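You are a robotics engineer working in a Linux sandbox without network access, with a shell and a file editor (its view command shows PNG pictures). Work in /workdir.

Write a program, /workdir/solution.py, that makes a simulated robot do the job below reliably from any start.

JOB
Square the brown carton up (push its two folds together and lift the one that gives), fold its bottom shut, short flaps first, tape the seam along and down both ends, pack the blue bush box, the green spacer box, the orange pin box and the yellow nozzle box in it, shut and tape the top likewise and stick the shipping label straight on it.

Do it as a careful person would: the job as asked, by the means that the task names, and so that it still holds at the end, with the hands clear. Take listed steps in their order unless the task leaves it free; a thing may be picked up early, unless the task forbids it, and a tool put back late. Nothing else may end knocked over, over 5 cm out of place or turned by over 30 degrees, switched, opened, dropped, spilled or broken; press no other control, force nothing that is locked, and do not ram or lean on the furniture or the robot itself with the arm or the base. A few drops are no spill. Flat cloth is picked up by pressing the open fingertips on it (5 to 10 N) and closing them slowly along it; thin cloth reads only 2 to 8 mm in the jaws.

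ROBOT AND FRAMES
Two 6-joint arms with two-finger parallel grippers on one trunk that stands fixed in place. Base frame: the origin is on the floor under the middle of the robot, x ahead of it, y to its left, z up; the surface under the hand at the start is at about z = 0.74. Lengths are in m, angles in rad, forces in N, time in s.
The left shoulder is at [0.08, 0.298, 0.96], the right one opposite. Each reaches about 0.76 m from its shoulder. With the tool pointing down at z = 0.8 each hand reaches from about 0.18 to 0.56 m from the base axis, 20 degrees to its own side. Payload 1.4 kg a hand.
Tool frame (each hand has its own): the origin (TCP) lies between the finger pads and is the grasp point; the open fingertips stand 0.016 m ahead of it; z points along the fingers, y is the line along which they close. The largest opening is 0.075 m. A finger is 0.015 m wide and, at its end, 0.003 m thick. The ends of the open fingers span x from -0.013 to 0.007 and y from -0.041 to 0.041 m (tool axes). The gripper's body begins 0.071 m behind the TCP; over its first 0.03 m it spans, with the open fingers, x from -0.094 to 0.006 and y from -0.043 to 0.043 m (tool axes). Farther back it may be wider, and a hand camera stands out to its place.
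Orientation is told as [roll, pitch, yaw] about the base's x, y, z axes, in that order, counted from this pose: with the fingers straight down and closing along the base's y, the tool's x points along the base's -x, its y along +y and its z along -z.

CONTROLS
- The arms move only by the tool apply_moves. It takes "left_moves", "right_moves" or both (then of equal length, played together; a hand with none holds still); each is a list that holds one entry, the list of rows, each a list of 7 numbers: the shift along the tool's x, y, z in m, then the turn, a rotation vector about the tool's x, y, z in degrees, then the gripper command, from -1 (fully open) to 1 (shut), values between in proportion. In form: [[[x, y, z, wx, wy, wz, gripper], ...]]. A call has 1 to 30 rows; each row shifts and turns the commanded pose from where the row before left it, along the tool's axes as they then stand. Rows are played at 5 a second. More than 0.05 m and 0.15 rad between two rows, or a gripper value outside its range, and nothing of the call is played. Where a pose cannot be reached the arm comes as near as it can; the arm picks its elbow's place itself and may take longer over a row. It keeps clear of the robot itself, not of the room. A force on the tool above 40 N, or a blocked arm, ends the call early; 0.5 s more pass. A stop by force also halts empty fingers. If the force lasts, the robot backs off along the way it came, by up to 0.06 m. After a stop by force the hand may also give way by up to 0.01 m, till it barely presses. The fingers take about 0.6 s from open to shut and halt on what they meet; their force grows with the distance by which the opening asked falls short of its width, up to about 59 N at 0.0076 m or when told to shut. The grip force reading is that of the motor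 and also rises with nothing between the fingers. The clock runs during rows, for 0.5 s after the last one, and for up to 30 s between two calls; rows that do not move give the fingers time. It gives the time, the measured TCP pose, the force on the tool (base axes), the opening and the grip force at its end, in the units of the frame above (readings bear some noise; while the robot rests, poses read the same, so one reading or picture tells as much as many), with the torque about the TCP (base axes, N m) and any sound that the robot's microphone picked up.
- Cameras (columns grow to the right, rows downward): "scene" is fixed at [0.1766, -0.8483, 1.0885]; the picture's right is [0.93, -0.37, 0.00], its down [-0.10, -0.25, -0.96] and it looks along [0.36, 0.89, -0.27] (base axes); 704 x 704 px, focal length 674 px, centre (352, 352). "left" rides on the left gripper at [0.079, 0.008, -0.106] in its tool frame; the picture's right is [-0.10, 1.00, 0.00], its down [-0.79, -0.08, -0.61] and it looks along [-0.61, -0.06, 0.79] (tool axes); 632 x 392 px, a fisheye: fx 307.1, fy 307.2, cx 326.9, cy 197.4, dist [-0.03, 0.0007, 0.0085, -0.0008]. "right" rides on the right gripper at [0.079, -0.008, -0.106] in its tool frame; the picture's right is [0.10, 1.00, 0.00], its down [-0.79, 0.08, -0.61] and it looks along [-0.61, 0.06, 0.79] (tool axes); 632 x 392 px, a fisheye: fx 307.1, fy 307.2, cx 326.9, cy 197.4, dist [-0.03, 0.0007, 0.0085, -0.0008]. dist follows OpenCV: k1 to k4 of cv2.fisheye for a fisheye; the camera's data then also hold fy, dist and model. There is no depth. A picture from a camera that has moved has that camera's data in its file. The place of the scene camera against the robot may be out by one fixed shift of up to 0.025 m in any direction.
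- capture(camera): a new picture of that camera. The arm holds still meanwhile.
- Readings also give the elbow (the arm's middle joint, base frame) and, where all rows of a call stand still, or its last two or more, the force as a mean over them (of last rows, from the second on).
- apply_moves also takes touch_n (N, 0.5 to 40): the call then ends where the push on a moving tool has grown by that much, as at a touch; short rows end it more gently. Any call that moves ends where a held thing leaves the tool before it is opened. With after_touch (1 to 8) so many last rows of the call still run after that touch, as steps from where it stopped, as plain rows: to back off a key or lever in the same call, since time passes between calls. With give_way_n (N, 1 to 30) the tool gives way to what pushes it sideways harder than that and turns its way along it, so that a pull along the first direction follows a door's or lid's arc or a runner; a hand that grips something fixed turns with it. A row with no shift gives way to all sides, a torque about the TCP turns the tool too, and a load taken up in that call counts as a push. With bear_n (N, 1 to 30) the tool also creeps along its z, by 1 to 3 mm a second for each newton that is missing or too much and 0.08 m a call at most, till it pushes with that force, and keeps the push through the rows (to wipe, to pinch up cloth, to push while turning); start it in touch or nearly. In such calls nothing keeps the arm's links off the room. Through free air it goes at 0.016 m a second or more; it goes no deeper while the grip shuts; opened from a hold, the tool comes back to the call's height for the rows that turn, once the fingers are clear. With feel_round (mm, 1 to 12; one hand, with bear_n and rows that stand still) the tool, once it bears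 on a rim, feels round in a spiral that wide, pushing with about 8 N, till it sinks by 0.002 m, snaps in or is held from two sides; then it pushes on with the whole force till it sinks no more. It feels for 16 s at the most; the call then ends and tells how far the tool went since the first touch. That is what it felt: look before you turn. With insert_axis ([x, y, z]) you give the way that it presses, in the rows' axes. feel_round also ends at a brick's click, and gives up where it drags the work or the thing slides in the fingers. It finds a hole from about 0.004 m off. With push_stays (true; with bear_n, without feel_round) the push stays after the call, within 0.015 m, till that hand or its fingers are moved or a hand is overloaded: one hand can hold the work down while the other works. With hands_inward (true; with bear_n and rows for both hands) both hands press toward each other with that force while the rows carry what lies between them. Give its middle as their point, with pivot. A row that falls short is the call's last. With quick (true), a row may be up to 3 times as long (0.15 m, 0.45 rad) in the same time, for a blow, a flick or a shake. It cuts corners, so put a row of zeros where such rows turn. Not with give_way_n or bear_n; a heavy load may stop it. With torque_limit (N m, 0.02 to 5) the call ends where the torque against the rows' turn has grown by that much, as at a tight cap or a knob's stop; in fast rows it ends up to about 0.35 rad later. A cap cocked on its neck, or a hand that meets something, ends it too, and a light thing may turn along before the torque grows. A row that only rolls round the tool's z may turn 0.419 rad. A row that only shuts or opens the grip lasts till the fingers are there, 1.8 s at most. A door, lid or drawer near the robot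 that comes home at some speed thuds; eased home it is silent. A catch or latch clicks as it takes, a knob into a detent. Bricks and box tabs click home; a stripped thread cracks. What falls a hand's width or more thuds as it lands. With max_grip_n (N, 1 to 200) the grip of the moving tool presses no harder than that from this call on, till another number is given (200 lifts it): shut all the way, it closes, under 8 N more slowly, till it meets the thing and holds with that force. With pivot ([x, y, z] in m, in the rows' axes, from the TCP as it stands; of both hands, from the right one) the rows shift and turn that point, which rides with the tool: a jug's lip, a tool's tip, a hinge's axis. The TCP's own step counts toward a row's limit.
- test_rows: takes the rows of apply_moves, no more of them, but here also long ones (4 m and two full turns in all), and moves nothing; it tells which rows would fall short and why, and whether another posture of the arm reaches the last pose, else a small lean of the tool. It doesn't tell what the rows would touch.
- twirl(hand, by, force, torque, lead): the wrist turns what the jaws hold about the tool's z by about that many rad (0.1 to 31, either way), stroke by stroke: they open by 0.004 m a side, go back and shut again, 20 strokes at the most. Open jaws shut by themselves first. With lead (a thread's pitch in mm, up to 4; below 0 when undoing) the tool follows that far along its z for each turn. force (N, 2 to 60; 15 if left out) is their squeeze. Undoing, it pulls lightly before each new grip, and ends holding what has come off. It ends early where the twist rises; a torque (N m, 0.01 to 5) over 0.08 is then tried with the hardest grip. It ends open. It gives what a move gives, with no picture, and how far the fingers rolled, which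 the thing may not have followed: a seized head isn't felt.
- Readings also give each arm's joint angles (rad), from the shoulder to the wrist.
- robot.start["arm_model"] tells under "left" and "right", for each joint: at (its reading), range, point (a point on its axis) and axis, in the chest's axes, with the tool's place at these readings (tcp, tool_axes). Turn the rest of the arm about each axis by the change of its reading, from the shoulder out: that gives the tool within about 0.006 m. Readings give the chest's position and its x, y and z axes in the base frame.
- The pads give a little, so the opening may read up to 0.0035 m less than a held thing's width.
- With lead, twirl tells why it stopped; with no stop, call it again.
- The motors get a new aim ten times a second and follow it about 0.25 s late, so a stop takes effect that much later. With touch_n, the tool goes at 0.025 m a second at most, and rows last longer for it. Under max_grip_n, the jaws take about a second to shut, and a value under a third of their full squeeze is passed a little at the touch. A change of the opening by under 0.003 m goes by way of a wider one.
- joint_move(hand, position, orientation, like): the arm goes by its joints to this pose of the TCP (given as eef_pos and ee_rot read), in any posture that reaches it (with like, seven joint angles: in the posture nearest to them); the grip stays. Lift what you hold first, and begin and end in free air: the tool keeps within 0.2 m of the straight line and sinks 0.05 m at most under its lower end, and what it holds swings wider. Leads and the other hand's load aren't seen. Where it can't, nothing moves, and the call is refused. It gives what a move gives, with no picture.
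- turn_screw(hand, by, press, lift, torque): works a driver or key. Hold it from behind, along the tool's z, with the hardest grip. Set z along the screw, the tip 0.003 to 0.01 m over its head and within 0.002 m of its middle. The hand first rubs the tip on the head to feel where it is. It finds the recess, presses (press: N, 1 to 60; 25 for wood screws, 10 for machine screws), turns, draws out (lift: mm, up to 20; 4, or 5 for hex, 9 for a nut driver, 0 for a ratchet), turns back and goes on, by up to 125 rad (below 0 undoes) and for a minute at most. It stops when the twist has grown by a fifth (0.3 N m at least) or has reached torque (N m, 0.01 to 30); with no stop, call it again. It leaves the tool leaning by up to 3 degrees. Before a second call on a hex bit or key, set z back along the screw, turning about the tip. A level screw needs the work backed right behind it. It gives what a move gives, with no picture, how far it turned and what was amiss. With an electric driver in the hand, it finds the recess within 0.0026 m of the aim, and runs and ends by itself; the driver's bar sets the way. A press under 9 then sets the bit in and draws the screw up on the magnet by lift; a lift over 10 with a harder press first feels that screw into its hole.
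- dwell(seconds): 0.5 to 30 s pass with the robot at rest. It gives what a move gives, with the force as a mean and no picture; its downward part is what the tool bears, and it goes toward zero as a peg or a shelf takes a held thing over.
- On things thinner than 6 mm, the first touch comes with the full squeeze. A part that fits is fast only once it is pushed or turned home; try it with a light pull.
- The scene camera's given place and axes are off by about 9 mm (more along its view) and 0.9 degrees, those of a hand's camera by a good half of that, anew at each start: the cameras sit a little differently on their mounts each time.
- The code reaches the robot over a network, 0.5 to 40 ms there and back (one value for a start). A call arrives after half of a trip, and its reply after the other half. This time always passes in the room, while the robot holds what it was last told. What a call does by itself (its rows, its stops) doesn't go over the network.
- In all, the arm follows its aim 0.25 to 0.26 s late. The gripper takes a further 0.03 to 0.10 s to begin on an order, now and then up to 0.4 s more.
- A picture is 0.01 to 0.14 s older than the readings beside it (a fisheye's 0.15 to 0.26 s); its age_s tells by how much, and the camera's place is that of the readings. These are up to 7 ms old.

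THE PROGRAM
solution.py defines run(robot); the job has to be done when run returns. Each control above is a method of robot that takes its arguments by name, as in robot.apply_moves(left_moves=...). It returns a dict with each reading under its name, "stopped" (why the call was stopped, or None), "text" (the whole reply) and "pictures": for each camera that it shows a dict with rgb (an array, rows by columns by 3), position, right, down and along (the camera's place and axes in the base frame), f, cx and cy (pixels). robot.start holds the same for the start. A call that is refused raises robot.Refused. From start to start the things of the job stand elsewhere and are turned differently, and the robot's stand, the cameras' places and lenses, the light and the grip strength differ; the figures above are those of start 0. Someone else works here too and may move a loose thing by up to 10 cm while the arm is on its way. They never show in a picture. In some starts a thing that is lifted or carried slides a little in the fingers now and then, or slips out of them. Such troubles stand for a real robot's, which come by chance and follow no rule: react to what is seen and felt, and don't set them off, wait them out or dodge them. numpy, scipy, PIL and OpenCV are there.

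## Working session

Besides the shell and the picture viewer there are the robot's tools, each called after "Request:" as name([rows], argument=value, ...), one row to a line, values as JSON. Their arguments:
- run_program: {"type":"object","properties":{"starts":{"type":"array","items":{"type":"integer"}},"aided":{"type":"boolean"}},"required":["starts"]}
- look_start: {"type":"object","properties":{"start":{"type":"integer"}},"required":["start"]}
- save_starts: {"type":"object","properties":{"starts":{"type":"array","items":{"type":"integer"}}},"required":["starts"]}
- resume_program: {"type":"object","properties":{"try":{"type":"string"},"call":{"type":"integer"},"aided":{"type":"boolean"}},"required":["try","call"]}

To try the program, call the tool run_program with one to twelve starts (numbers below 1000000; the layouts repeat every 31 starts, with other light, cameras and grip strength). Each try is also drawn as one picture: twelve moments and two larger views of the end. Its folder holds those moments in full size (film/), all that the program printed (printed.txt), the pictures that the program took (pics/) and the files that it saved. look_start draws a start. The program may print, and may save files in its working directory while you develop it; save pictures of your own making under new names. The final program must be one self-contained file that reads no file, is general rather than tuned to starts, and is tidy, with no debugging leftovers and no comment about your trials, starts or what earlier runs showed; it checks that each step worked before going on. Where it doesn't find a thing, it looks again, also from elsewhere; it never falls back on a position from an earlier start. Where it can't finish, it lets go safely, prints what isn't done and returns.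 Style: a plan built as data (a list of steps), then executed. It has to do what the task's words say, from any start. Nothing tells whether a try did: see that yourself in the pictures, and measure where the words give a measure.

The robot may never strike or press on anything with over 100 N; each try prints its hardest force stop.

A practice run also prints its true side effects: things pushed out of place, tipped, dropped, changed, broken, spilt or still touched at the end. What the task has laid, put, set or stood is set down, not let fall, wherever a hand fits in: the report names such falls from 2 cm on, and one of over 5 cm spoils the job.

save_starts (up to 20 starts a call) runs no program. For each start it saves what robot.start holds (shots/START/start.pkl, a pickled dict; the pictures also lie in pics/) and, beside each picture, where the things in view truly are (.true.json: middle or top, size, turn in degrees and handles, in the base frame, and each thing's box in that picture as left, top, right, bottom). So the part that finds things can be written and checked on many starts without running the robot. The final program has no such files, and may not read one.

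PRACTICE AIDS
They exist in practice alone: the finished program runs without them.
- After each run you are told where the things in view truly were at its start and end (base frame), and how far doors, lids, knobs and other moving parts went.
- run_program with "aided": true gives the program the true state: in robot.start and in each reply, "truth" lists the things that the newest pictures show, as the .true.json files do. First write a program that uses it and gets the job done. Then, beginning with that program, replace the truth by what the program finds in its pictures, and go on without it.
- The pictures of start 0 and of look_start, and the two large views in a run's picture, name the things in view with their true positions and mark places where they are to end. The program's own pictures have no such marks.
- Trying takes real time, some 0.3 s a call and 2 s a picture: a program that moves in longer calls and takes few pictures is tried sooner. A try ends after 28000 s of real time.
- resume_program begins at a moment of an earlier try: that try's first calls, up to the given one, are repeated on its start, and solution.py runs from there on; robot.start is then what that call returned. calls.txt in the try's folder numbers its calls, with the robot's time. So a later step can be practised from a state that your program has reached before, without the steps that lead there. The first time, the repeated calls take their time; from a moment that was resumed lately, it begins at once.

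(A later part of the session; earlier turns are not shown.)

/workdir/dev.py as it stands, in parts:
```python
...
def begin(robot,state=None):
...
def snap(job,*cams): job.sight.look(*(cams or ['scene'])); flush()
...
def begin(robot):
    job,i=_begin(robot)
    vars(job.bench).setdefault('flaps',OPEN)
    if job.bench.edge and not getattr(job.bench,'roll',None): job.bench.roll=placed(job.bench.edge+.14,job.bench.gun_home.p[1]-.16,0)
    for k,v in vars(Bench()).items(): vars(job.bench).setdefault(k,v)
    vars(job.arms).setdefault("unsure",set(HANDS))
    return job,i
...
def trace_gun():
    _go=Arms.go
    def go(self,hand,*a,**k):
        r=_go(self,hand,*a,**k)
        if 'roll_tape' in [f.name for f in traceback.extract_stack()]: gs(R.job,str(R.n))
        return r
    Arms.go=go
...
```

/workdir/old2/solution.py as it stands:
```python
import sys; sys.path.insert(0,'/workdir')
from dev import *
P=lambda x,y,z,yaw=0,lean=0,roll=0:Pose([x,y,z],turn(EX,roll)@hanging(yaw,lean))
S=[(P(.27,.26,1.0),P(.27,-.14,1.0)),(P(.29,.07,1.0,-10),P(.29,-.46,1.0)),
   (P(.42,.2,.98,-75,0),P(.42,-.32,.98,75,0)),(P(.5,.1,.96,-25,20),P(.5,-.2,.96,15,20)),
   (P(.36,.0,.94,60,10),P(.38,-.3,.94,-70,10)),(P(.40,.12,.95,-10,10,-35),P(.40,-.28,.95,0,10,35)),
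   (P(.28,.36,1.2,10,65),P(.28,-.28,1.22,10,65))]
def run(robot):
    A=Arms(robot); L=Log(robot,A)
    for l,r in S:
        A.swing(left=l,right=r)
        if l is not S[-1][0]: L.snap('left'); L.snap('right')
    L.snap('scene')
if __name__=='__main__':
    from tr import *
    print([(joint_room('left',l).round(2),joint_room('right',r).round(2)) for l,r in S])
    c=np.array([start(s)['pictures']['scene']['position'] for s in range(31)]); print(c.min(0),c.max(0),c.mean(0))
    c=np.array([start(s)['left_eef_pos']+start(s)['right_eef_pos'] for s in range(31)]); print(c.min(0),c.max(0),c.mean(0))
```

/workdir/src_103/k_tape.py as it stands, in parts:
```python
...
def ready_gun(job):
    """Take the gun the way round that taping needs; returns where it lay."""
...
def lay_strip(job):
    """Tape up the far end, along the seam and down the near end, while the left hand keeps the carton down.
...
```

```bash
cd /workdir && ls src && wc -l src/* && cat src/k_tape.py
```

```text
a_motion.py
b_camera.py
c_fit.py
d_things.py
e_poses.py
f_bench.py
g_job.py
h_boxes.py
i_carton.py
j_flaps.py
k_tape.py
l_pack.py
m_label.py
z_plan.py
   375 src/a_motion.py
   102 src/b_camera.py
   232 src/c_fit.py
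   155 src/d_things.py
    70 src/e_poses.py
   190 src/f_bench.py
   194 src/g_job.py
   118 src/h_boxes.py
   329 src/i_carton.py
   210 src/j_flaps.py
   325 src/k_tape.py
    46 src/l_pack.py
   175 src/m_label.py
    36 src/z_plan.py
  2557 total


GUN_GRIPS = [Pose((along, 0, -0.008), hanging(yaw, lean)) for along, yaw, lean in (
    (0.035, 0, 30), (0.035, 0, 45), (0.035, 0, 10), (0, 0, 47), (-0.035, 0, 47), (0, 180, 12), (-0.035, 180, 28), (0.04, 180, -11))]
TAPING_GRIP = GUN_GRIPS[-1]
# Skew and roll with which the handle can be met; the closing fingers turn it into line.
GUN_TWISTS = sorted(product((0, -20, 20, -38, 38), (0, -15, 15, -28, 28)), key=lambda twist: np.hypot(twist[0], 1.5 * twist[1]))
GUN_WEIGHT, GUN_MIDDLE = 5.0 * EZ, vec(0.1, 0.01, 0)
GUN_GAP = 0.07
# The gun is carried level as far as here, so that it does not swing out over the far part of the table.
GUN_STAGING = placed(0.5, -0.5, 150)
# What to look at, and from where, for a gun that has slipped out.
GUN_LOOKOUTS = (((0.58, -0.38), (0.4, -0.48, 1.02)), ((0.42, -0.48), (0.3, -0.5, 1.0)), ((0.6, -0.25), (0.5, -0.48, 0.98)))
GUN_BALLS = np.vstack([chain((-0.045, 0, 0, 0.016), (0.06, 0, 0, 0.016), 5),
                       [(*(HUB + turn(EZ, a) @ vec(0.033, 0, 0)), 0.026) for a in range(0, 360, 45)],
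                       *(chain((0.185, 0, z, 0.013), (*ROLLER[:2], z, 0.013), 3) for z in (-0.013, 0.013))])
ROLLER_RADIUS = 0.012
FEELING = 2.5
END, TOP = HALF_LONG + ROLLER_RADIUS, 2 * BOARD + ROLLER_RADIUS

# The roller's way: along the seam, height, the gun's tilt, and its push along the seam and upward.
UP_FAR_END = ((END + 0.03, 0.03, 10, 0, 0), (END + 0.025, -0.041, 3, 0, 0), (END + 0.008, -0.041, 3, 0, 0),
              *((END, z, 3, -5, 0) for z in (-0.041, -0.041, -0.036, -0.025, -0.014, -0.003, 0.007)),
              (END + 0.005, 0.011, 3, 0, 0), (END, TOP + 0.015, 10, 0, 0))
FAR_HALF = ((0.119, TOP + 0.012, 15, 0, 0), *((u, TOP, 15, 0, -6) for u in (0.119, 0.115, *np.linspace(0.11, 0.03, 6))))
NEAR_HALF = tuple((u, TOP, tilt, 0, -6) for u, tilt in np.linspace((0.015, 17), (-0.115, 45), 9))
DOWN_NEAR_END = ((-0.125, TOP + 0.012, 48, 0, 0), (-END - 0.028, TOP + 0.004, 52, 0, 0), (-END - 0.028, -0.014, 55, 0, 0),
                 (-END - 0.016, -0.016, 55, 0, 0), (-END, -0.016, 55, FEELING, 0),
                 *(dab for z in (-0.016, -0.011, -0.022, -0.031, -0.04) for dab in
                   ((-END - 0.005, z, 55, 0, 0), (-END, z, 55, 5, 0))))
TEAR_OFF = ((-END - 0.02, -0.05, 50, 0, 0), (-END - 0.05, -0.01, 20, 0, 0), (-END - 0.03, 0.09, 20, 0, 0))
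SEAM = ([(vec(u, 0, 2 * BOARD), EZ) for u in np.linspace(-0.11, 0.11, 12)]
        + [(vec(end * HALF_LONG, 0, z), end * EX) for end in (-1, 1) for z in (-0.008, -0.023, -0.038)])


class Slipped(Exception):
    """The tape gun has left the fingers."""


def gun_frame(place, lift=0.0):
    return place.moved((GUN_HEIGHT + lift) * EZ)


def bearing_gun(gun, grip, push=(0, 0, 0)):
    """What to command so that the gun stands at its pose while its roller pushes."""
    return loaded("right", gun @ grip, GUN_WEIGHT + push, gun @ ROLLER, np.cross(gun.R @ (GUN_MIDDLE - ROLLER), GUN_WEIGHT))


def gun_on(carton, along, z, tilt):
    """The gun with its roller over the seam, the handle leading toward the near end by `tilt`."""
    R = turn(EY, -tilt) @ np.column_stack([-EZ, EX, -EY])
    return carton @ Pose(vec(along, 0, z) - R @ ROLLER, R)


def holds_gun(job):
    return 0.014 < job.arms.width("right") < 0.028


def check_gun(job):
    if not holds_gun(job):
        raise Slipped


def gun_reach(grip, *places):
    return min(joint_room("right", backed_off(gun_frame(place) @ grip, distance)) for place in places for distance in (0, 0.07))


def gun_rest(bench):
    """A place near the gun where it can be taken the way round that taping needs."""
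    obstacles = bench.obstacles("gun", "handle", "table", "carton") + [standing_block(bench.work, 0.035)]

    def merit(place):
        reach = min(gun_reach(grip, place) for grip in (GUN_GRIPS[0], TAPING_GRIP))
        room = min(thing.clearance(carried(gun_frame(place), GUN_BALLS)) for thing in obstacles)
        shift, angle = bench.gun.apart(place)
        return min(reach, 0.2) + 5 * min(room, 0.03, place.p[0] - bench.edge) - 0.5 * shift - 0.03 * angle

    return max((bench.gun.moved(vec(x, y, 0)).turned(EZ, angle) for angle in range(0, 91, 10)
                for x in (0, -0.03, 0.03, -0.07, -0.12, -0.17) for y in (0, -0.04, -0.08, 0.04, 0.08)), key=merit)


def take_gun(job, take, grip):
    """Grip and lift the gun; False where it has been moved meanwhile or does not stay in the fingers."""
    arms, bench = job.arms, job.bench
    job.travel("right", backed_off(gun_frame(bench.gun) @ take, 0.09), GUN_GAP)
    bench.gun = job.find("gun", "right", bench.gun)
    pose = gun_frame(bench.gun) @ take
    if not arms.aim("right").is_near(backed_off(pose, 0.09), 0.02, 0.15):
        return False
    bench.gun_home = bench.gun_home or bench.gun
    if not arms.go("right", backed_off(pose, 0.05), pose, speed=0.1):
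        arms.play([{"right_gap": 0.0, "rows": 5}], max_grip_n=200)
    if holds_gun(job):
        arms.go("right", *(bearing_gun(pose.moved(z * EZ) @ grip.inv(), grip) for z in (0, 0.012)), speed=0.08)
    if not holds_gun(job):
        arms.play([{"right_gap": GUN_GAP, "rows": 3}, {"right": backed_off(pose, 0.07)}])
        return False
    bench.gun_taken, bench.gun, job.loads["right"] = (bench.gun, grip), None, carried(grip.inv(), GUN_BALLS)
    return True


def find_fallen_gun(job):
    """How the gun has come to rest on the table, looked for from one place after the other."""
    bench, views = job.bench, []
    layers = [(colour, 0.05, weight, grown((0, 0, 0, 0), 0.04)) for colour, weight in (("tape", 1), ("red", 1), ("white", -1))]
    for target, place in GUN_LOOKOUTS:
        job.travel("right", watching("right", vec(*target, TABLE), vec(*place))[0], OPENING)
        views += job.sight.look("right", "scene")
        for some in (views, views[-2:-1]):
            x, y, _ = search(some, layers, (bench.edge + 0.04, bench.edge + 0.45, bench.roll.p[1] + 0.08, -0.1), [0])[0]
            shapes = [fallen_gun_shape(x, y, yaw, *pitch) for yaw in range(0, 360, 30) for pitch in ((), (15,))]
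            for shape in shapes:
                job.sight.fit(views[-2:], [shape], (30, 15, 6, 3))
            best = max(shapes, key=lambda shape: shape.agreement * shape.agreeing)
            if best.agreement > 0.5:
                return fallen_gun(*best.values)
    raise Failed("the tape gun is not to be seen")


def reaching(points, gap, obstacles):
    """Poses that put the right fingertips on the points, each as upright as the arm and the obstacles allow."""
    ways = list(product((20, 30, 40, 50, 60), (0, 20, -20, 40, -40)))
    return [first_good(((margin("right", pose, gap, obstacles), pose) for pose in
                        (fingertip(point, hanging(bearing("right", point) + aside, lean)) for lean, aside in ways)), 0.012)[1]
            for point in points]


def tip_gun(job, gun):
    """Push over a gun that stands on its roll, so that it lies hub up."""
    start, = reaching([gun @ (HUB + 0.055 * EZ) + 0.035 * EZ], 0.0, job.bench.obstacles())
    job.travel("right", start, 0.0)
    job.arms.go("right", start.moved(-0.085 * gun.R[:, 2]), start.moved(0.05 * EZ), speed=0.06)


def drag_gun(job, gun):
    """Pinch the knob of the hub and draw the lying gun to the free part of the table."""
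    arms, knob = job.arms, gun @ (HUB + 0.026 * EZ)
    free = vec(max(0.44, job.bench.edge + 0.13), -0.47, knob[2])
    start, end = reaching([knob, free], 0.045, job.bench.obstacles("gun", "handle"))
    job.travel("right", start.moved(0.04 * EZ), 0.045)
    met = arms.bear("right", start, -4 * EZ)
    end = end.moved(met.p - start.p)
    arms.play([{"right_gap": 0.0, "rows": 5}, *({"right": loaded("right", met.toward(end, share), -4 * EZ)} for share in (0.3, 0.6, 1))],
              speed=0.06, max_grip_n=15)
    arms.play([{"right_gap": 0.045, "rows": 3}, {"right": arms.pose("right").moved(0.06 * EZ)}])


def recover_gun(job):
    """Bring a gun that has slipped out to lie flat with its handle in reach."""
    for attempt in range(6):
        gun = find_fallen_gun(job)
        job.bench.gun = gun @ Pose(-GUN_HEIGHT * EZ)
        if gun.R[2, 2] < 0.5:
            tip_gun(job, gun)
        elif np.linalg.norm((gun.p - shoulder("right"))[:2]) > 0.58 and attempt < 5:
            drag_gun(job, gun)
        else:
            return
    raise Failed("the tape gun cannot be laid flat again")


def lay_gun(job, place, grip):
    """Carry the gun to its place, lower it and let go; one that has slipped out is recovered."""
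    arms, bench, pose = job.arms, job.bench, gun_frame(place) @ grip
    moves = (partial(job.travel, "right", bearing_gun(gun_frame(place, 0.04), grip)),
             partial(arms.go, "right", bearing_gun(gun_frame(place, 0.015), grip), speed=0.1),
             partial(arms.go, "right", bearing_gun(gun_frame(place), grip), pose, touch_n=12))
    for move in moves:
        if holds_gun(job):
            move()
    job.loads["right"] = None
    if holds_gun(job):
        arms.play([{"right_gap": GUN_GAP, "rows": 4}, {"right": backed_off(pose, 0.09)}], speed=0.1)
        bench.gun = place
    else:
        arms.play([{"right_gap": OPENING, "rows": 4}])
        recover_gun(job)


def gun_stage(bench, goal):
    """How to take the gun, how it then sits, and the place on the way to the goal up to which that grip reaches."""
    obstacles = bench.obstacles("gun", "handle", "table")
    stops = {share: bench.gun.toward(goal, share[1]).moved((share[0] - share[1]) * (goal.p - bench.gun.p))
             for share in product((1, 0.7, 0.4), (1, 0.75, 0.5, 0.25, 0))}
    stops = {share: stop for share, stop in stops.items()
             if share == (1, 1) or min(thing.clearance(carried(gun_frame(stop), GUN_BALLS)) for thing in obstacles) > 0.01}

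    def lack(place, grip):
        poses = [backed_off(gun_frame(place) @ grip, distance) for distance in (0, 0.07)]
        return max(6 * max(0.3 - joint_room("right", pose), 0) + 200 * max(0.012 - clearance("right", pose, GUN_GAP, obstacles), 0)
                   for pose in poses)

    def stages():
        for number, grip in enumerate(GUN_GRIPS):
            gain, stop = first_good(((sum(share) - lack(stop, grip), stop) for share, stop in stops.items()), 2)
            takes = ((grip.turned(EX, roll).turned(EZ, skew), np.hypot(skew, 1.5 * roll)) for skew, roll in GUN_TWISTS)
            ease, take = first_good(((-twist / 100 - lack(bench.gun, take), take) for take, twist in takes), 0)
            yield gain + ease - 0.01 * number, (take, grip, stop)

    return first_good(stages(), 1.9)[1]


def move_gun(job, goal):
    """Bring the lying gun to a place, in stages where no one grip reaches all the way."""
    bench = job.bench
    for attempt in range(8):
        if bench.gun.is_near(goal, *vec(0.016, 0.15) * (1 + attempt / 7)):
            return
        take, grip, stop = gun_stage(bench, goal)
        if take_gun(job, take, grip):
            lay_gun(job, stop, grip)
            bench.gun = job.find("gun", "right", bench.gun)
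    raise Failed("the tape gun cannot be brought to its place")


def ready_gun(job):
    """Take the gun the way round that taping needs; returns where it lay."""
    bench = job.bench
    for _ in range(5):
        if joint_room("right", gun_frame(bench.gun) @ TAPING_GRIP) < 0.05:
            move_gun(job, gun_rest(bench))
        if take_gun(job, TAPING_GRIP, TAPING_GRIP):
            return bench.gun_taken[0]
    raise Failed("the tape gun cannot be taken")


def return_gun(job):
    move_gun(job, job.bench.gun_home)


def seen_grip(job, grip):
    """How the gun truly sits in the fingers."""
    def slid(v):
        return Pose(R=turn(EY, v[2])) @ grip.inv() @ Pose((v[0], 0, v[1]))

    corners = gun_corners()
    shape = Shape(lambda v: slid(v) @ corners, GUN_PARTS, (0, 0, 0), (0.01, 0.001, 6), "right")
    job.sight.fit(job.sight.look("left", "scene"), [shape], (30, 15, 6, 3))
    return slid(shape.values).inv() if shape.agreement > 0.4 else grip


def roll_tape(job, way, grip, allowances):
    """Lead the roller along its way. For each push, `allowances` keeps what makes up for the arm's give
    across that push and for where the card was met along it. Card that is felt early shifts the rest of the way."""
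    arms, carton, early = job.arms, job.bench.standing, np.zeros(3)
    for along, z, tilt, ahead, up in way:
        gun, push = gun_on(carton, along, z, tilt).moved(early), carton.R @ vec(ahead, 0, up)
        shift = allowances.get((ahead, up), allowances[0, 0])
        trouble = arms.go("right", bearing_gun(gun.moved(shift), grip, push), speed=0.06)
        check_gun(job)
        miss = gun @ ROLLER - arms.pose("right") @ grip.inv() @ ROLLER
        if trouble and np.linalg.norm(miss) > 0.05:
            raise Failed("the tape gun was held up")
        inward = np.outer(push, push) / max(push @ push, 1)
        shift = (np.eye(3) - inward) @ (shift + 0.7 * miss) + inward @ (allowances[0, 0] - miss)
        allowances[ahead, up] = np.clip(shift, -0.025, 0.025)
        if ahead == FEELING and miss @ push > 0:
            early = -inward @ miss


def lay_strip(job):
    """Tape up the far end, along the seam and down the near end, while the left hand keeps the carton down.

    Returns how the gun sits in the fingers."""
    arms, carton = job.arms, job.bench.standing
    ready = bearing_gun(gun_on(carton, *UP_FAR_END[0][:3]), TAPING_GRIP)
    for pose in (bearing_gun(gun_frame(GUN_STAGING, 0.03), TAPING_GRIP), ready.turned(EZ, -10, shoulder("right")), ready):
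        job.travel("right", pose)
        check_gun(job)
    grip, allowances = seen_grip(job, TAPING_GRIP), {(0, 0): np.zeros(3)}
    roll_tape(job, UP_FAR_END, grip, allowances)
    grip = seen_grip(job, grip)
    roll_tape(job, FAR_HALF, grip, allowances)
    hold = carton @ fingertip(vec(0.03, 0.055, 2 * BOARD), hanging(-45, 37))
    aside = hold.moved(carton.R @ vec(-0.04, 0.12, 0.04))
    arms.play([{"left": straddle(carton)}, {"left": straddle(carton).ahead(-0.03)},
               {"left": straddle(carton, 0.02, 0.14).ahead(-0.03), "left_gap": 0.0}, {"left": aside}], speed=0.12)
    roll_tape(job, NEAR_HALF, grip, allowances)
    arms.go("left", hold.moved(0.03 * EZ), speed=0.12)
    arms.bear("left", hold, -15 * EZ)
    roll_tape(job, DOWN_NEAR_END + TEAR_OFF, grip, allowances)
    arms.go("left", hold, hold.moved(0.03 * EZ), aside, speed=0.12)
    return grip


def tape_contrast(views, carton, point, outward):
    """How many times as strongly coloured the seam is there as the card beside it; None where it is not seen."""
    row = carton @ (point + np.outer((-0.05, -0.04, 0.04, 0.05, -0.012, -0.004, 0.004, 0.012), EY))
    for view in sorted(views, key=lambda v: -unit(v.pose.p - row[0]) @ carton.R @ outward):
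        pixels = view.project(row)
        clear, colour = sample(view.hidden, pixels, 1) == 0, sample(view.saturation * view.value, pixels)
        if unit(view.pose.p - row[0]) @ carton.R @ outward > 0.15 and clear[:4].sum() > 1 and clear[4:].sum() > 1:
            return np.median(colour[4:][clear[4:]]) / max(np.median(colour[:4][clear[:4]]), 0.01)
    return None


def is_taped(job):
    """Look at the seam and both ends, from further places as long as a stretch is hidden."""
    bench, views = job.bench, []
    for left, right in (((-0.17, 0.06, 0.09), (0.22, -0.15, 0.06)), ((-0.12, 0.12, 0.15), (0.14, -0.13, 0.14))):
        for h, place in zip(HANDS, (left, right)):
            target = bench.standing @ vec(-0.05 * SIDE[h], 0, 0)
            job.travel(h, watching(h, target, bench.standing @ place)[0], OPENING)
        views += job.sight.look(*HANDS, "scene")
        find_carton(job, SHUT, SPRUNG[-1], views=views)
        contrasts = [tape_contrast(views, bench.standing, *spot) for spot in SEAM]
        if None not in contrasts:
            break
    return min(bench.flaps[1::2]) > 75 and all(contrast > 1.15 for contrast in contrasts if contrast is not None)


def tape_seam(job):
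    """Lay a strip, and a further one where the gun slips out or the strip does not cover the seam."""
    for _ in range(5):
        astride, place, grip = job.arms.aim("left"), ready_gun(job), TAPING_GRIP
        with suppress(Slipped):
            grip = lay_strip(job)
        lay_gun(job, place, grip)
        move_gun(job, place)
        if astride.apart(job.arms.aim("left"))[0] < 0.001 and is_held_shut(job):
            continue
        if is_taped(job):
            return
        fold_flaps(job)
    raise Failed("the tape does not cover the seam")
```

```bash
cd /workdir && cat gs2.py && python3 gs2.py 103_ | head -80 && cat h.py && cat dev.py
```

```text
import sys,re; sys.path.insert(0,'/workdir')
from dev import *
for d in sorted(sum([glob.glob('/workdir/runs/%s*'%a) for a in sys.argv[1:]],[])):
    L=open(d+'/log.txt').read().split('\n'); seen=0
    for i,l in enumerate(L):
        m=re.match(r'#(\d+) t\d+ lay_strip:\d+>seen_grip:\d+ (\w+)',l)
        if m and 'roll_tape' in L[i-1]:
            v,S,T=loadview(d+'/v%03d.pkl'%int(m.group(1))); A=S.arms; A.last['truth']=list(T.values())
            c=T.get('brown carton'); rows=[x for x in L[i:i+24] if 'roll_tape' in x][:18]
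            top=c['centre'][2]<.82; yaw=c['yaw']+180 if top else T['brown carton inside']['yaw'] if 'brown carton inside' in T else -28
            K=placed(*c['centre'][:2],yaw,.845 if top else .928)
            try: g=K.inv()@true_gun(A,TAPING_GRIP)
            except Exception as e: continue
            b=K.inv()@A.pose('right')@TAPING_GRIP.inv()
            P=np.array([[float(y) for y in re.search(r'\|r \[(.*?)\]',x).group(1).split()] for x in rows])@K.R
            fz=[int(re.search(r'F\[\S+ \S+ (\S+)\]',x).group(1)) for x in rows[2:]]
            print(d[14:].replace('start',''),'T' if top else 'B','u %.0f bel %.0f'%(1000*(g@ROLLER)[0],1000*(b@ROLLER)[0]),[x for x in L[i:i+4] if 'fit' in x][0].split('[')[2][:4],rd(np.diff(P[:7,0])),rd(P[1:6,2]-P[6,2]),'F%.1f'%np.mean(fz),''.join('s' if 'snap' in x else 'r' if 'rip' in x[-8:] else '.' for x in rows[:12]))
103_128 B u 139 bel 141 0.74 [-1 4 -4 -18 -23 -17] [2 0 0 1 0] F2.8 .....r.rrr.r
103_128 T u 134 bel 136 0.74 [-4 5 -5 -19 -20 -19] [2 1 2 1 0] F2.4 ....r.r.rrrr
103_137 B u 136 bel 137 0.77 [-1 3 -4 -20 -20 -18] [1 0 0 0 -1] F2.4 .r...r.rrrr.
103_137 T u 139 bel 140 0.92 [-1 5 -4 -19 -48 -3] [1 -3 -8 -5 0] F1.8 .r...rr.rr.r
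103_145 B u 129 bel 133 -0.6 [-1 2 -4 -19 -20 -19] [2 2 2 1 1] F2.2 .r..rr..rrrr
103_145 B u 132 bel 133 0.62 [0 3 -4 -19 -21 -19] [2 1 1 0 0] F2.6 .r..r.r.rrrr
103_145 T u 134 bel 138 -0.2 [-2 0 -3 -19 -19 -17] [2 1 1 1 1] F1.8 .r..r..r.rrr
103_155 B u 137 bel 138 2.37 [-4 3 -2 -17 -21 -17] [1 0 0 1 0] F2.2 .r...r.rrrr.
103_155 T u 133 bel 134 0.98 [-1 1 -4 -22 -19 -17] [1 0 0 0 0] F2.9 .r..r.r.rrrr
103_162 B u 135 bel 137 2.14 [-2 1 3 -17 -47 -9] [0 -1 -6 -6 -1] F1.9 .....rr.rr.r
103_162 T u 138 bel 138 0.43 [-1 5 -2 -17 -46 -8] [0 -3 -7 -6 -1] F1.7 .....rr.rr.r
103_163 B u 142 bel 141 0.15 [0 5 -4 -19 -46 -9] [2 -5 -10 -8 -1] F1.4 .r...rr.rr.r
103_163 T u 135 bel 135 8.11 [-4 7 -6 -15 -41 -11] [2 -5 -6 -5 -1] F1.2 .........s..
103_163 T u 137 bel 136 5.28 [-6 7 -3 -19 -38 -9] [2 -3 -6 -4 0] F1.2 ..........s.
103_163 T u 138 bel 137 3.99 [-3 4 -5 -20 -30 -12] [2 -2 -4 -1 0] F2.0 .........s..
103_163 T u 138 bel 139 2.15 [-3 6 -5 -17 -35 -10] [1 -3 -4 -2 0] F1.2 ..........s.
103_163 T u 136 bel 136 3.68 [-3 4 -5 -18 -25 -16] [1 -1 -2 -1 0] F1.6 ..........s.
103_164 B u 139 bel 139 0.39 [-1 2 -4 -19 -21 -19] [0 -1 -1 0 0] F2.4 .r...r.rrr.r
103_164 T u 134 bel 134 2.18 [-2 2 -3 -17 -24 -16] [0 -1 0 0 0] F2.2 .....r.rrrr.
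103_165 B u 138 bel 145 1.41 [-1 0 -4 -18 -22 -18] [0 0 0 0 0] F2.9 .r...r.rrr.r
103_165 T u 131 bel 139 0.18 [0 2 -3 -17 -23 -20] [1 0 0 0 0] F2.6 .r..r.r.rrrr
103_166 B u 141 bel 140 1.21 [-1 0 -4 -17 -23 -17] [0 -1 0 -1 0] F3.3 .r...r.rr.rr
103_166 T u 138 bel 136 2.29 [-1 5 -6 -18 -31 -13] [1 -2 -3 -1 0] F1.2 ..........s.
103_166 T u 135 bel 135 1.73 [-1 2 -1 -19 -46 -4] [0 -1 -7 -4 0] F1.1 .......s.rr.
103_166 T u 134 bel 132 1.86 [-4 4 0 -19 -44 -8] [0 -1 -7 -4 0] F1.4 .......s.rr.
103_166 T u 138 bel 135 -1.2 [-3 1 2 -18 -44 -11] [0 0 -6 -5 0] F1.8 .....rr.rr.r
103_167 B u 137 bel 142 -0.9 [-2 1 -4 -16 -20 -20] [-1 -1 0 0 0] F3.1 .r...r.rrr.r
103_167 T u 132 bel 136 1.43 [1 0 -4 -18 -22 -18] [0 -1 0 -1 0] F2.0 .....r.rrrr.
103_171 B u 138 bel 140 2.62 [-4 6 -4 -18 -25 -15] [1 -1 -1 0 0] F2.6 .r...r.r.rr.
103_171 T u 133 bel 136 0.53 [-3 4 -3 -20 -18 -19] [1 0 0 1 0] F2.4 .r..r.r.rrr.
103_172 B u 139 bel 141 0.84 [0 1 -1 -19 -23 -17] [1 1 1 1 0] F2.8 .....r.r.r.r
103_172 T u 134 bel 136 1.72 [-2 2 -5 -16 -21 -19] [2 1 1 1 0] F2.4 ....r.rrrrr.
import sys; sys.path.insert(0,'/workdir')
from dev import *
def run(robot): harness(robot)
import glob, os, sys, time, pickle, traceback, shutil
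SRC=os.environ.get('SRC','/workdir/src')
_text=''
for _f in sorted(glob.glob(SRC+'/*.py')):
    _t=open(_f).read(); _text+=_t; exec(compile(_t, _f, 'exec'))
del run
np.set_printoptions(precision=3,suppress=True,linewidth=170)
mm=lambda v:'['+' '.join('%d'%round(1000*x) for x in np.ravel(v))+']'
rd=lambda v:'['+' '.join('%d'%round(x) for x in np.ravel(v))+']'
def draw(im,v,pts,col=(0,255,0),s=1,closed=False,pose=None):
    pts=np.array(pts,float)
    if closed: pts=np.vstack([pts,pts[:1]])
    P=np.vstack([np.linspace(a,b,12) for a,b in zip(pts[:-1],pts[1:])])
    uv=(v.project(P,pose)+.5)*s-.5
    cv2.polylines(im,[np.round(np.clip(uv,-5000,5000)*8).astype(np.int32)],False,col,1,cv2.LINE_AA,3)
def canvas(v,s=1): return cv2.resize(np.ascontiguousarray(v.rgb[...,::-1]),None,fx=s,fy=s,interpolation=cv2.INTER_CUBIC)
def overlay(v,shapes,s=1):
    im=canvas(v,s); h=cv2.resize(v.hidden.astype(np.uint8),im.shape[1::-1])>0; im[h]=im[h]*.7
    for sh in shapes:
        if sh.carrier and not len(sh.values) and sh.carrier!=v.name: continue
        C=sh.build(sh.values); C=v.tools[sh.carrier]@C if sh.carrier else C
        for c,F in sh.parts:
            for f in F: draw(im,v,C[list(f)],s=s,closed=True)
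    return im
class Proxy:
    def __init__(s,robot): s.robot,s.start,s.Refused,s.n,s.t=robot,robot.start,robot.Refused,0,robot.start['t']; s.T={}; s.now={}; s.job=None; s.note(robot.start); s.log=open('log.txt','w',1)
    def note(s,r):
        s.t=r.get('t',s.t)
        if r.get('truth'): s.now={x['name']:x for x in r['truth']}; s.T.update(s.now)
    def __getattr__(s,name):
        def call(**k):
            r=getattr(s.robot,name)(**k); s.n+=1; s.note(r)
            who=[f for f in traceback.extract_stack()[:-1] if '/src' in f.filename and 'a_motion' not in f.filename and 'c_fit' not in f.filename or f.filename.endswith('solution.py')]
            o='#%d t%.0f %s'%(s.n,s.t,'>'.join('%s:%d'%(f.name,f.lineno) for f in who[-2:]))
            if name=='capture': r['pictures'][k['camera']]['call']=s.n; s.log.write(o+' '+k['camera']+'\n'); return r
            notes=[l[:130] for l in r['text'].split('\n') if not l.startswith(('left_','right_','t:','chest','stops so')) and 'joints allow' not in l]
            if [x for x in notes if x not in('heard: rip','heard: snap') and 'as much as was asked' not in x]: s.notes=getattr(s,'__dict__').get('notes',0)+1; s.notes<5 and print('  NOTE',o,' '.join(notes).replace('approached as far as the arm can','').replace('; the commanded pose is now the measured one','')[:120])
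            for h in HANDS:
                if h+'_moves' in k: o+=' |%s %s F%s w%.1f'%(h[0],mm(r[h+'_eef_pos']),rd(r[h+'_contact_force']),1000*r[h+'_gripper_width'])
            s.log.write(o+' '+carton_text(s.now)+' '.join(notes)+'\n')
            return r
        return call
def carton_text(T):
    o=''
    for n,x in T.items():
        if n=='brown carton inside': o+='in%s y%s '%(mm(x['top']),x['yaw'])
        elif n=='brown carton': o+='c%s t%s '%(mm(x['centre']),x['tilt'])
    return o+' '.join('%s=%.0f'%(''.join(w[0] for w in n.split()[2:]),x['now']) for n,x in sorted(T.items()) if 'now' in x and (abs(x['now'])>2 or 'right wall' in n) and 'left wall' not in n and 'back wall' not in n)
R=None; DRAWN={}
_view=Sight.view
def view(self,name,picture):
    v=_view(self,name,picture); v.call=picture.get('call',0)
    if R:
        pickle.dump(dict(name=name,pic=picture,T=R.now,last={k:x for k,x in self.arms.last.items() if k not in('pictures','truth')},errors=self.errors,white=self.white),open('v%03d.pkl'%v.call,'wb'))
        DRAWN[v.call]=(v,{})
    return v
Sight.view=view
_fit=Sight.fit
def fit(self,views,shapes,*a,**k):
    _fit(self,views,shapes,*a,**k)
    if R:
        for v in views:
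            for sh in shapes: DRAWN.setdefault(v.call,(v,{}))[1][str(sh.parts)[:40]+str(sh.carrier)]=sh
        if max(sh.agreement for sh in shapes)>.3: R.log.write('   fit '+' '.join('%s %s %s a%.2f n%d'%(sh.parts[0][0],mm(sh.values[:2]),np.round(sh.values[2:],3 if sh.carrier else 0).tolist(),sh.agreement,sh.sought) for sh in shapes if len(sh.values))+'\n')
Sight.fit=fit
def flush():
    for c,(v,sh) in DRAWN.items(): cv2.imwrite('o%03d_%s.png'%(c,v.name),overlay(v,sh.values()))
    DRAWN.clear()
def save(job,i):
    a=job.arms; r,l=a.robot,a.last; a.robot=None; a.last={k:x for k,x in l.items() if k not in('pictures','truth')}
    pickle.dump((job,i,R.n,R.T),open('state_%02d_%d_%.1f.pk'%(i,R.n,R.t),'wb')); a.robot,a.last=r,l
def begin(robot,state=None):
    global R
    R=Proxy(robot); i=0; open('src.txt','w').write(_text)
    if robot.start['t']>1:
        best=None
        for f in sorted(glob.glob('/workdir/runs/*/state_*.pk')):
            if abs(float(f.split('_')[-1][:-3])-robot.start['t'])<8:
                x=pickle.load(open(f,'rb')); e=sum(np.abs(vec(*x[0].arms.last[h+'_eef_pos'])-robot.start[h+'_eef_pos']).sum() for h in HANDS)+.002*abs(float(f.split('_')[-1][:-3])-robot.start['t'])
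                if best is None or e<=best[0]: best=(e,f,x)
        job,i,R.n,T=best[2]; R.T={**T,**R.T}; print('from',best[1][14:],'%.4f'%best[0]); job.arms.robot=R; job.arms.last=robot.start
    else: job=Job(R)
    R.job=job; return job,i
def harness(robot,last=99,after=None):
    job,i=begin(robot)
    try:
        for i in range(i,min(last+1,len(PLAN))):
            title,step,*a=PLAN[i]; R.log.write('== %d %s\n'%(i,title)); step(job,*a); flush()
            job.arms.last=R.dwell(seconds=.5); save(job,i+1); print('%d#%d'%(i,R.n),end=' ')
        if after: after(job,R)
        if last==99: lab(job,'DONE')
    except Failed as e: print('FAILED',i,'#%d'%R.n,e)
    except Exception: print(traceback.format_exc()[-900:])
    flush()
def report(job,name):
    B=job.bench
    if name=='survey': return 'edge %.2f end %.2f bin%s sq%s %d w%s'%(B.edge,B.end,mm(B.bin.p[:2]),mm(B.squaring.p[:2]),round(B.squaring.yaw),mm(B.work.p[:2]))
    return carton_text(R.now) if name!='make_room' else ''
def state(run,i):
    return pickle.load(open(glob.glob('/workdir/runs/%s*/state_%02d_*'%(run,i))[0],'rb'))
def loadview(f):
    d=pickle.load(open(f,'rb'))
    class X: start=dict(d['last'],pictures={})
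    S=Sight(Arms(X)); S.white=d['white']; S.errors=d['errors']; S.arms.offsets={h:S.errors[S.SLOTS[h]][:6] for h in HANDS}
    return S.view(d['name'],d['pic']),S,d['T']
def show(job,tag='',frame=None,hands=HANDS,at=TIP):
    A=job.arms; F=frame or Pose(); o='%s #%d'%(tag,R.n)
    for h in hands:
        m=A.pose(h); p=at[h] if isinstance(at,dict) else at
        o+=' |%s %s r%s F%s'%(h[0],mm(F.inv()@(m@p)),rd(F.R.T@np.degrees(rotvec(m.R@A.aim(h).R.T))),rd(F.R.T@A.force(h)))
    print(o,carton_text(R.now))
def mark(job,i):
    job.arms.last=R.dwell(seconds=.5); save(job,i); print('mark #%d'%R.n)
def snap(job,*cams): job.sight.look(*(cams or ['scene'])); flush()
def ang(n):
    v=[x['now'] for k,x in R.now.items() if k.endswith(n)]
    return v[0] if v else None
FINE={}
_play=Arms.play
def play(self,legs,**k):
    names=[f.name for f in traceback.extract_stack()]
    hit=[n for n in names if n in FINE]
    if not hit or 'swing' in names: return _play(self,legs,**k)
    for leg in legs:
        r=_play(self,[leg],**k)
        if FINE[hit[-1]]: snap(R.job,*FINE[hit[-1]].split())
        if r: return r
Arms.play=play
_begin=begin
def begin(robot):
    job,i=_begin(robot)
    vars(job.bench).setdefault('flaps',OPEN)
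    if job.bench.edge and not getattr(job.bench,'roll',None): job.bench.roll=placed(job.bench.edge+.14,job.bench.gun_home.p[1]-.16,0)
    for k,v in vars(Bench()).items(): vars(job.bench).setdefault(k,v)
    vars(job.arms).setdefault("unsure",set(HANDS))
    return job,i
def true_gun(A,gr):
    x=[x for x in A.last['truth'] if 'gun' in x['name']][0]; G=A.pose('right')@gr.inv()
    def mk(v): return Pose(G.p+v[:3],Rotation.from_rotvec(v[3:]).as_matrix()@G.R)
    def f(v):
        g=mk(v); r=[(g@vec(.0934,.017,0)-x['centre'])/.0003,[(np.degrees(np.arccos(g.R[2,2]))-x['tilt'])/.3,wrap(g.yaw-x['yaw'])/.3*min(1,3*np.hypot(*g.R[:2,0]))],v[:3]/.01,v[3:]/.03]
        if 'handles' in x: r.append((g.p-x['handles'][0])/.0003)
        return np.concatenate(r)
    return mk(least_squares(f,np.zeros(6)).x)
def gs(job,t=''):
    A=job.arms; K=job.bench.standing; gr=TAPING_GRIP
    f=lambda g:'%s s%.0f h%.0f t%.0f'%(mm(g@ROLLER),np.degrees(np.arcsin(g.R[2,2])),np.degrees(np.arcsin(g.R[0,2])),np.degrees(np.arctan2(g.R[0,0],-g.R[2,0])))
    try: tr=f(K.inv()@true_gun(A,gr))
    except Exception: tr='?'
    c=R.now.get('brown carton')
    o='%s r%s true%s c%s %s'%(t,mm(K.inv()@A.pose('right')@gr.inv()@ROLLER),tr,mm(K.inv()@vec(*c['centre'])) if c else '',A.heard)
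    q=arm_posture('right',A.pose('right'))[0]; J=twists('right',q); P=A.pose('right'); g=P@gr.inv()
    tau=STIFFNESS*(arm_posture('right',A.aim('right'))[0]-q)-J@np.r_[GUN_WEIGHT,np.cross(g@GUN_MIDDLE-P.p,GUN_WEIGHT)]
    M=J[:,:3]+np.cross(J[:,3:],g@ROLLER-P.p); w=vec(1,1,1,8,8,8)[:,None]; o+=' E'+rd(K.R.T@np.linalg.lstsq(M*w,tau*w[:,0],rcond=None)[0])
    open('gun.txt','a').write(o+'\n')
def trace_gun():
    _go=Arms.go
    def go(self,hand,*a,**k):
        r=_go(self,hand,*a,**k)
        if 'roll_tape' in [f.name for f in traceback.extract_stack()]: gs(R.job,str(R.n))
        return r
    Arms.go=go
_tc=tape_contrast
def tape_contrast(*a):
    r=_tc(*a)
    if R: R.log.write(('%.2f'%r if r is not None else '-')+(' ' if a[2] is not SEAM[-1][0] else ' contrast\n'))
    return r
def lab(job,t=''):
    x=R.now.get('shipping label'); K=job.bench.standing
    print(t,R.n,x and '%s %s %s y%.1f t%s %s'%(mm(x['centre']),mm(K.inv()@vec(*x['centre'])),mm(x['size']),wrap(x['yaw']+90-K.yaw,180),x['tilt'],x['foot_top_z']),'tip',mm(K.inv()@job.arms.pose('left')@TIP),'w%.1f'%(1000*job.arms.width('left')),job.arms.heard)
```

```bash
cd /workdir && cat > solution.py <<'E'
import sys; sys.path.insert(0,'/workdir')
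import dev
from dev import *
def run(robot):
    trace_gun()
    job,i=begin(robot)
    place=ready_gun(job)
    g=lay_strip(job)
    snap(job,'scene','left')
E
grep -n "HALF_LONG\b.*=" src/d_things.py | head -3; grep -n "ROLLER\b.*=" src/*.py | head; sed -n 1,60p src/d_things.py
```

```text
7:HALF_LONG, HALF_SHORT = LONG / 2 + BOARD, SHORT / 2 + BOARD
src/d_things.py:15:HUB, ROLLER = vec(0.13, 0.025, 0.0), vec(0.235, -0.033, 0.0)


BOXES = {"blue": (0.080, 0.050, 0.038), "green": (0.080, 0.045, 0.034),
         "orange": (0.075, 0.040, 0.030), "yellow": (0.070, 0.045, 0.036)}
LONG, SHORT, FLAP, BOARD = 0.24, 0.17, 0.086, 0.0035
HINGE = 0.047
HALF_LONG, HALF_SHORT = LONG / 2 + BOARD, SHORT / 2 + BOARD
HALF_TUBE, HALF_SHUT = HINGE + BOARD + FLAP, HINGE + 0.0055
HALF_FLAT = 0.207
LABEL = (-0.057, 0.057, -0.038, 0.038)
FEEDER = (-0.027, 0.083, -0.06, 0.06, 0.0, 0.075)
BIN = (-0.118, 0.118, -0.075, 0.075, 0.0, 0.125)
ROLLS = (-0.055, 0.25, -0.15, 0.06, 0.0, 0.05)
HANDLE = (-0.059, 0.069, -0.009, 0.009, -0.018, 0.013)
HUB, ROLLER = vec(0.13, 0.025, 0.0), vec(0.235, -0.033, 0.0)
GUN_HEIGHT, ROLL_RADIUS = 0.029, 0.055
WORKTOP = (0.15, 0.88, -0.85, 0.6)
LOOSE = (0.05, 0.05, 30.0)


def grown(area, margin):
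    return tuple(vec(*area[:4]) + margin * vec(-1, 1, -1, 1))


def quads(first, count):
    return [tuple(range(4 * i, 4 * i + 4)) for i in range(first, first + count)]


def finger_shape(hand):
    sections = ((0.016, -0.003, 0.007, 0.0031), (-0.003, -0.019, 0.0042, 0.0081), (-0.04, -0.0424, 0.013, 0.0126))
    corners = np.array([(x, side * (OPENING / 2 + y), z) for side in (-1, 1) for z, back, front, thick in sections
                        for x, y in ((back, 0), (front, 0), (front, thick))])
    faces = [(0, 1, 2), (9, 10, 11)] + [(i, i + 1, i + 4, i + 3) for i in (0, 1, 3, 4, 9, 10, 12, 13)]
    return Shape(lambda _: corners, [("dark", faces)], (), (), hand)


def flat_shape(values, wall=2.0, leeway=0.01):
    """The flat carton about its middle, or half open by the angle `wall`. The fold that gives lies at -y."""
    def build(v):
        y, z = -SHORT * cos(v[3]), SHORT * sin(v[3]) + 0.002
        profile = ((0.2045, 0.002), (0.2045, 0.005), (y + 0.205, z + BOARD), (y - 0.0365, z + BOARD), (y - 0.0365, z), (-0.035, 0.002))
        return placed(*v[:3]) @ [(x, *point) for x in (-0.1375, 0.1375) for point in profile]

    return Shape(build, [("card", prism(0, 6))], (*values, wall), (*LOOSE, leeway))


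def flat_layers():
    area = (-HALF_TUBE, HALF_TUBE, -HALF_FLAT, HALF_FLAT)
    return [("card", 0.01, 1, area), ("card", 0.01, -0.5, grown(area, 0.04), area)]


def box_area(size):
    return -size[0] / 2, size[0] / 2, -size[1] / 2, size[1] / 2


def box_shape(name, size, label_up, floor, values):
    corners = np.vstack([block(*box_area(size), 0, size[2]), rectangle(*grown(box_area(size), -0.006), size[2])])
    parts = [(name, BLOCK_FACES)] + [("white", quads(2, 1))] * label_up
    return Shape(lambda v: placed(*v, floor) @ corners, parts, values, LOOSE)
```

Request:
resume_program(try="103_start163", call=519, aided=true)

```text
start 163: the program ran to its end; ended at 884 s after 67 calls; force stops 0; side effects: pk gun is still touched; picture: runs/104_start163/film.png
truly, at the start (base frame, m): brown carton middle [0.429, -0.156, 0.742], turned -88.0 degrees; blue bush box middle [0.325, 0.036, 0.759], turned 89.0 degrees; brown carton inside top [0.385, -0.158, 0.828], turned -88.0 degrees; green spacer box middle [0.316, 0.168, 0.757], turned -171.0 degrees; orange pin box middle [0.476, 0.079, 0.755], turned 73.0 degrees; yellow nozzle box middle [0.469, 0.175, 0.758], turned 50.0 degrees; shipping label middle [0.618, 0.064, 0.815], turned -71.0 degrees; brown carton left bottom flap middle [0.338, -0.125, 0.749], turned to 0.0 degrees (shut 90.0, open 0.0); brown carton front bottom flap middle [0.336, -0.16, 0.742], turned to 0.0 degrees (shut 90.0, open 0.0); brown carton left wall middle [0.428, -0.121, 0.749], turned to 2.0 degrees (shut 90.0, open 0.0); notes bin middle [0.52, 0.315, 0.802], turned -90.0 degrees; brown carton back bottom flap middle [0.342, -0.33, 0.752], turned to 0.0 degrees (shut 90.0, open 0.0); brown carton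 left top flap middle [0.518, -0.118, 0.749], turned to 0.0 degrees (shut 90.0, open 0.0); brown carton right bottom flap middle [0.347, -0.365, 0.745], turned to -0.0 degrees (shut 90.0, open 0.0); brown carton front top flap middle [0.523, -0.152, 0.742], turned to 0.0 degrees (shut 90.0, open 0.0); brown carton back wall middle [0.436, -0.326, 0.752], turned to 178.0 degrees (shut 90.0, open 0.0)
truly, at the end (base frame, m): brown carton middle [0.381, -0.206, 0.792], turned 156.0 degrees; shipping label middle [0.618, 0.064, 0.815], turned -71.0 degrees; red tape gun middle [0.26, -0.056, 1.084], turned -12.0 degrees; brown carton back wall middle [0.448, -0.046, 0.792], turned to 91.6 degrees (shut 90.0, open 0.0); brown carton back top flap middle [0.43, -0.085, 0.843], turned to 89.9 degrees (shut 90.0, open 0.0); brown carton right top flap middle [0.343, -0.093, 0.835], turned to 96.0 degrees (shut 90.0, open 0.0); brown carton back bottom flap middle [0.43, -0.085, 0.742], turned to 90.0 degrees (shut 90.0, open 0.0); label feeder middle [0.642, 0.072, 0.777], turned -71.0 degrees; brown carton front top flap middle [0.399, -0.167, 0.843], turned to 89.9 degrees (shut 90.0, open 0.0); brown carton right wall middle [0.303, -0.076, 0.792], turned to 88.4 degrees (shut 90.0, open 0.0); brown carton left wall middle [0.526, -0.175, 0.792], turned to 88.4 degrees (shut 90.0, open 0.0); brown carton front bottom flap middle [0.399, -0.167, 0.742], turned to 90.0 degrees (shut 90.0, open 0.0); notes bin middle [0.52, 0.315, 0.802], turned -90.0 degrees; samples bin middle [0.86, 0.21, 0.802], turned 0.0 degrees
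truly, parts that move: brown carton left bottom flap turns from 90 (shut) to 0 (open) degrees: 0 at the start, 0 to 161.3 on the way, 89.7 at the end; brown carton front bottom flap turns from 90 (shut) to 0 (open) degrees: 0 at the start, -2.1 to 90.3 on the way, 90 at the end; brown carton left wall turns from 90 (shut) to 0 (open) degrees: 2 at the start, 2 to 135 on the way, 88.4 at the end; brown carton back bottom flap turns from 90 (shut) to 0 (open) degrees: 0 at the start, -0.8 to 90.3 on the way, 90 at the end; brown carton left top flap turns from 90 (shut) to 0 (open) degrees: 0 at the start, 0 to 99.6 on the way, 90 at the end; brown carton right bottom flap turns from 90 (shut) to 0 (open) degrees: -0 at the start, -0 to 103 on the way, 89.7 at the end; brown carton front top flap turns from 90 (shut) to 0 (open) degrees: 0 at the start, -0.8 to 90.3 on the way, 89.9 at the end; brown carton back wall turns from 90 (shut) to 0 (open) degrees: 178 at the start, 45 to 178 on the way, 91.6 at the end
from 103_start163/state_14_519_795.4.pk 0.0005
```

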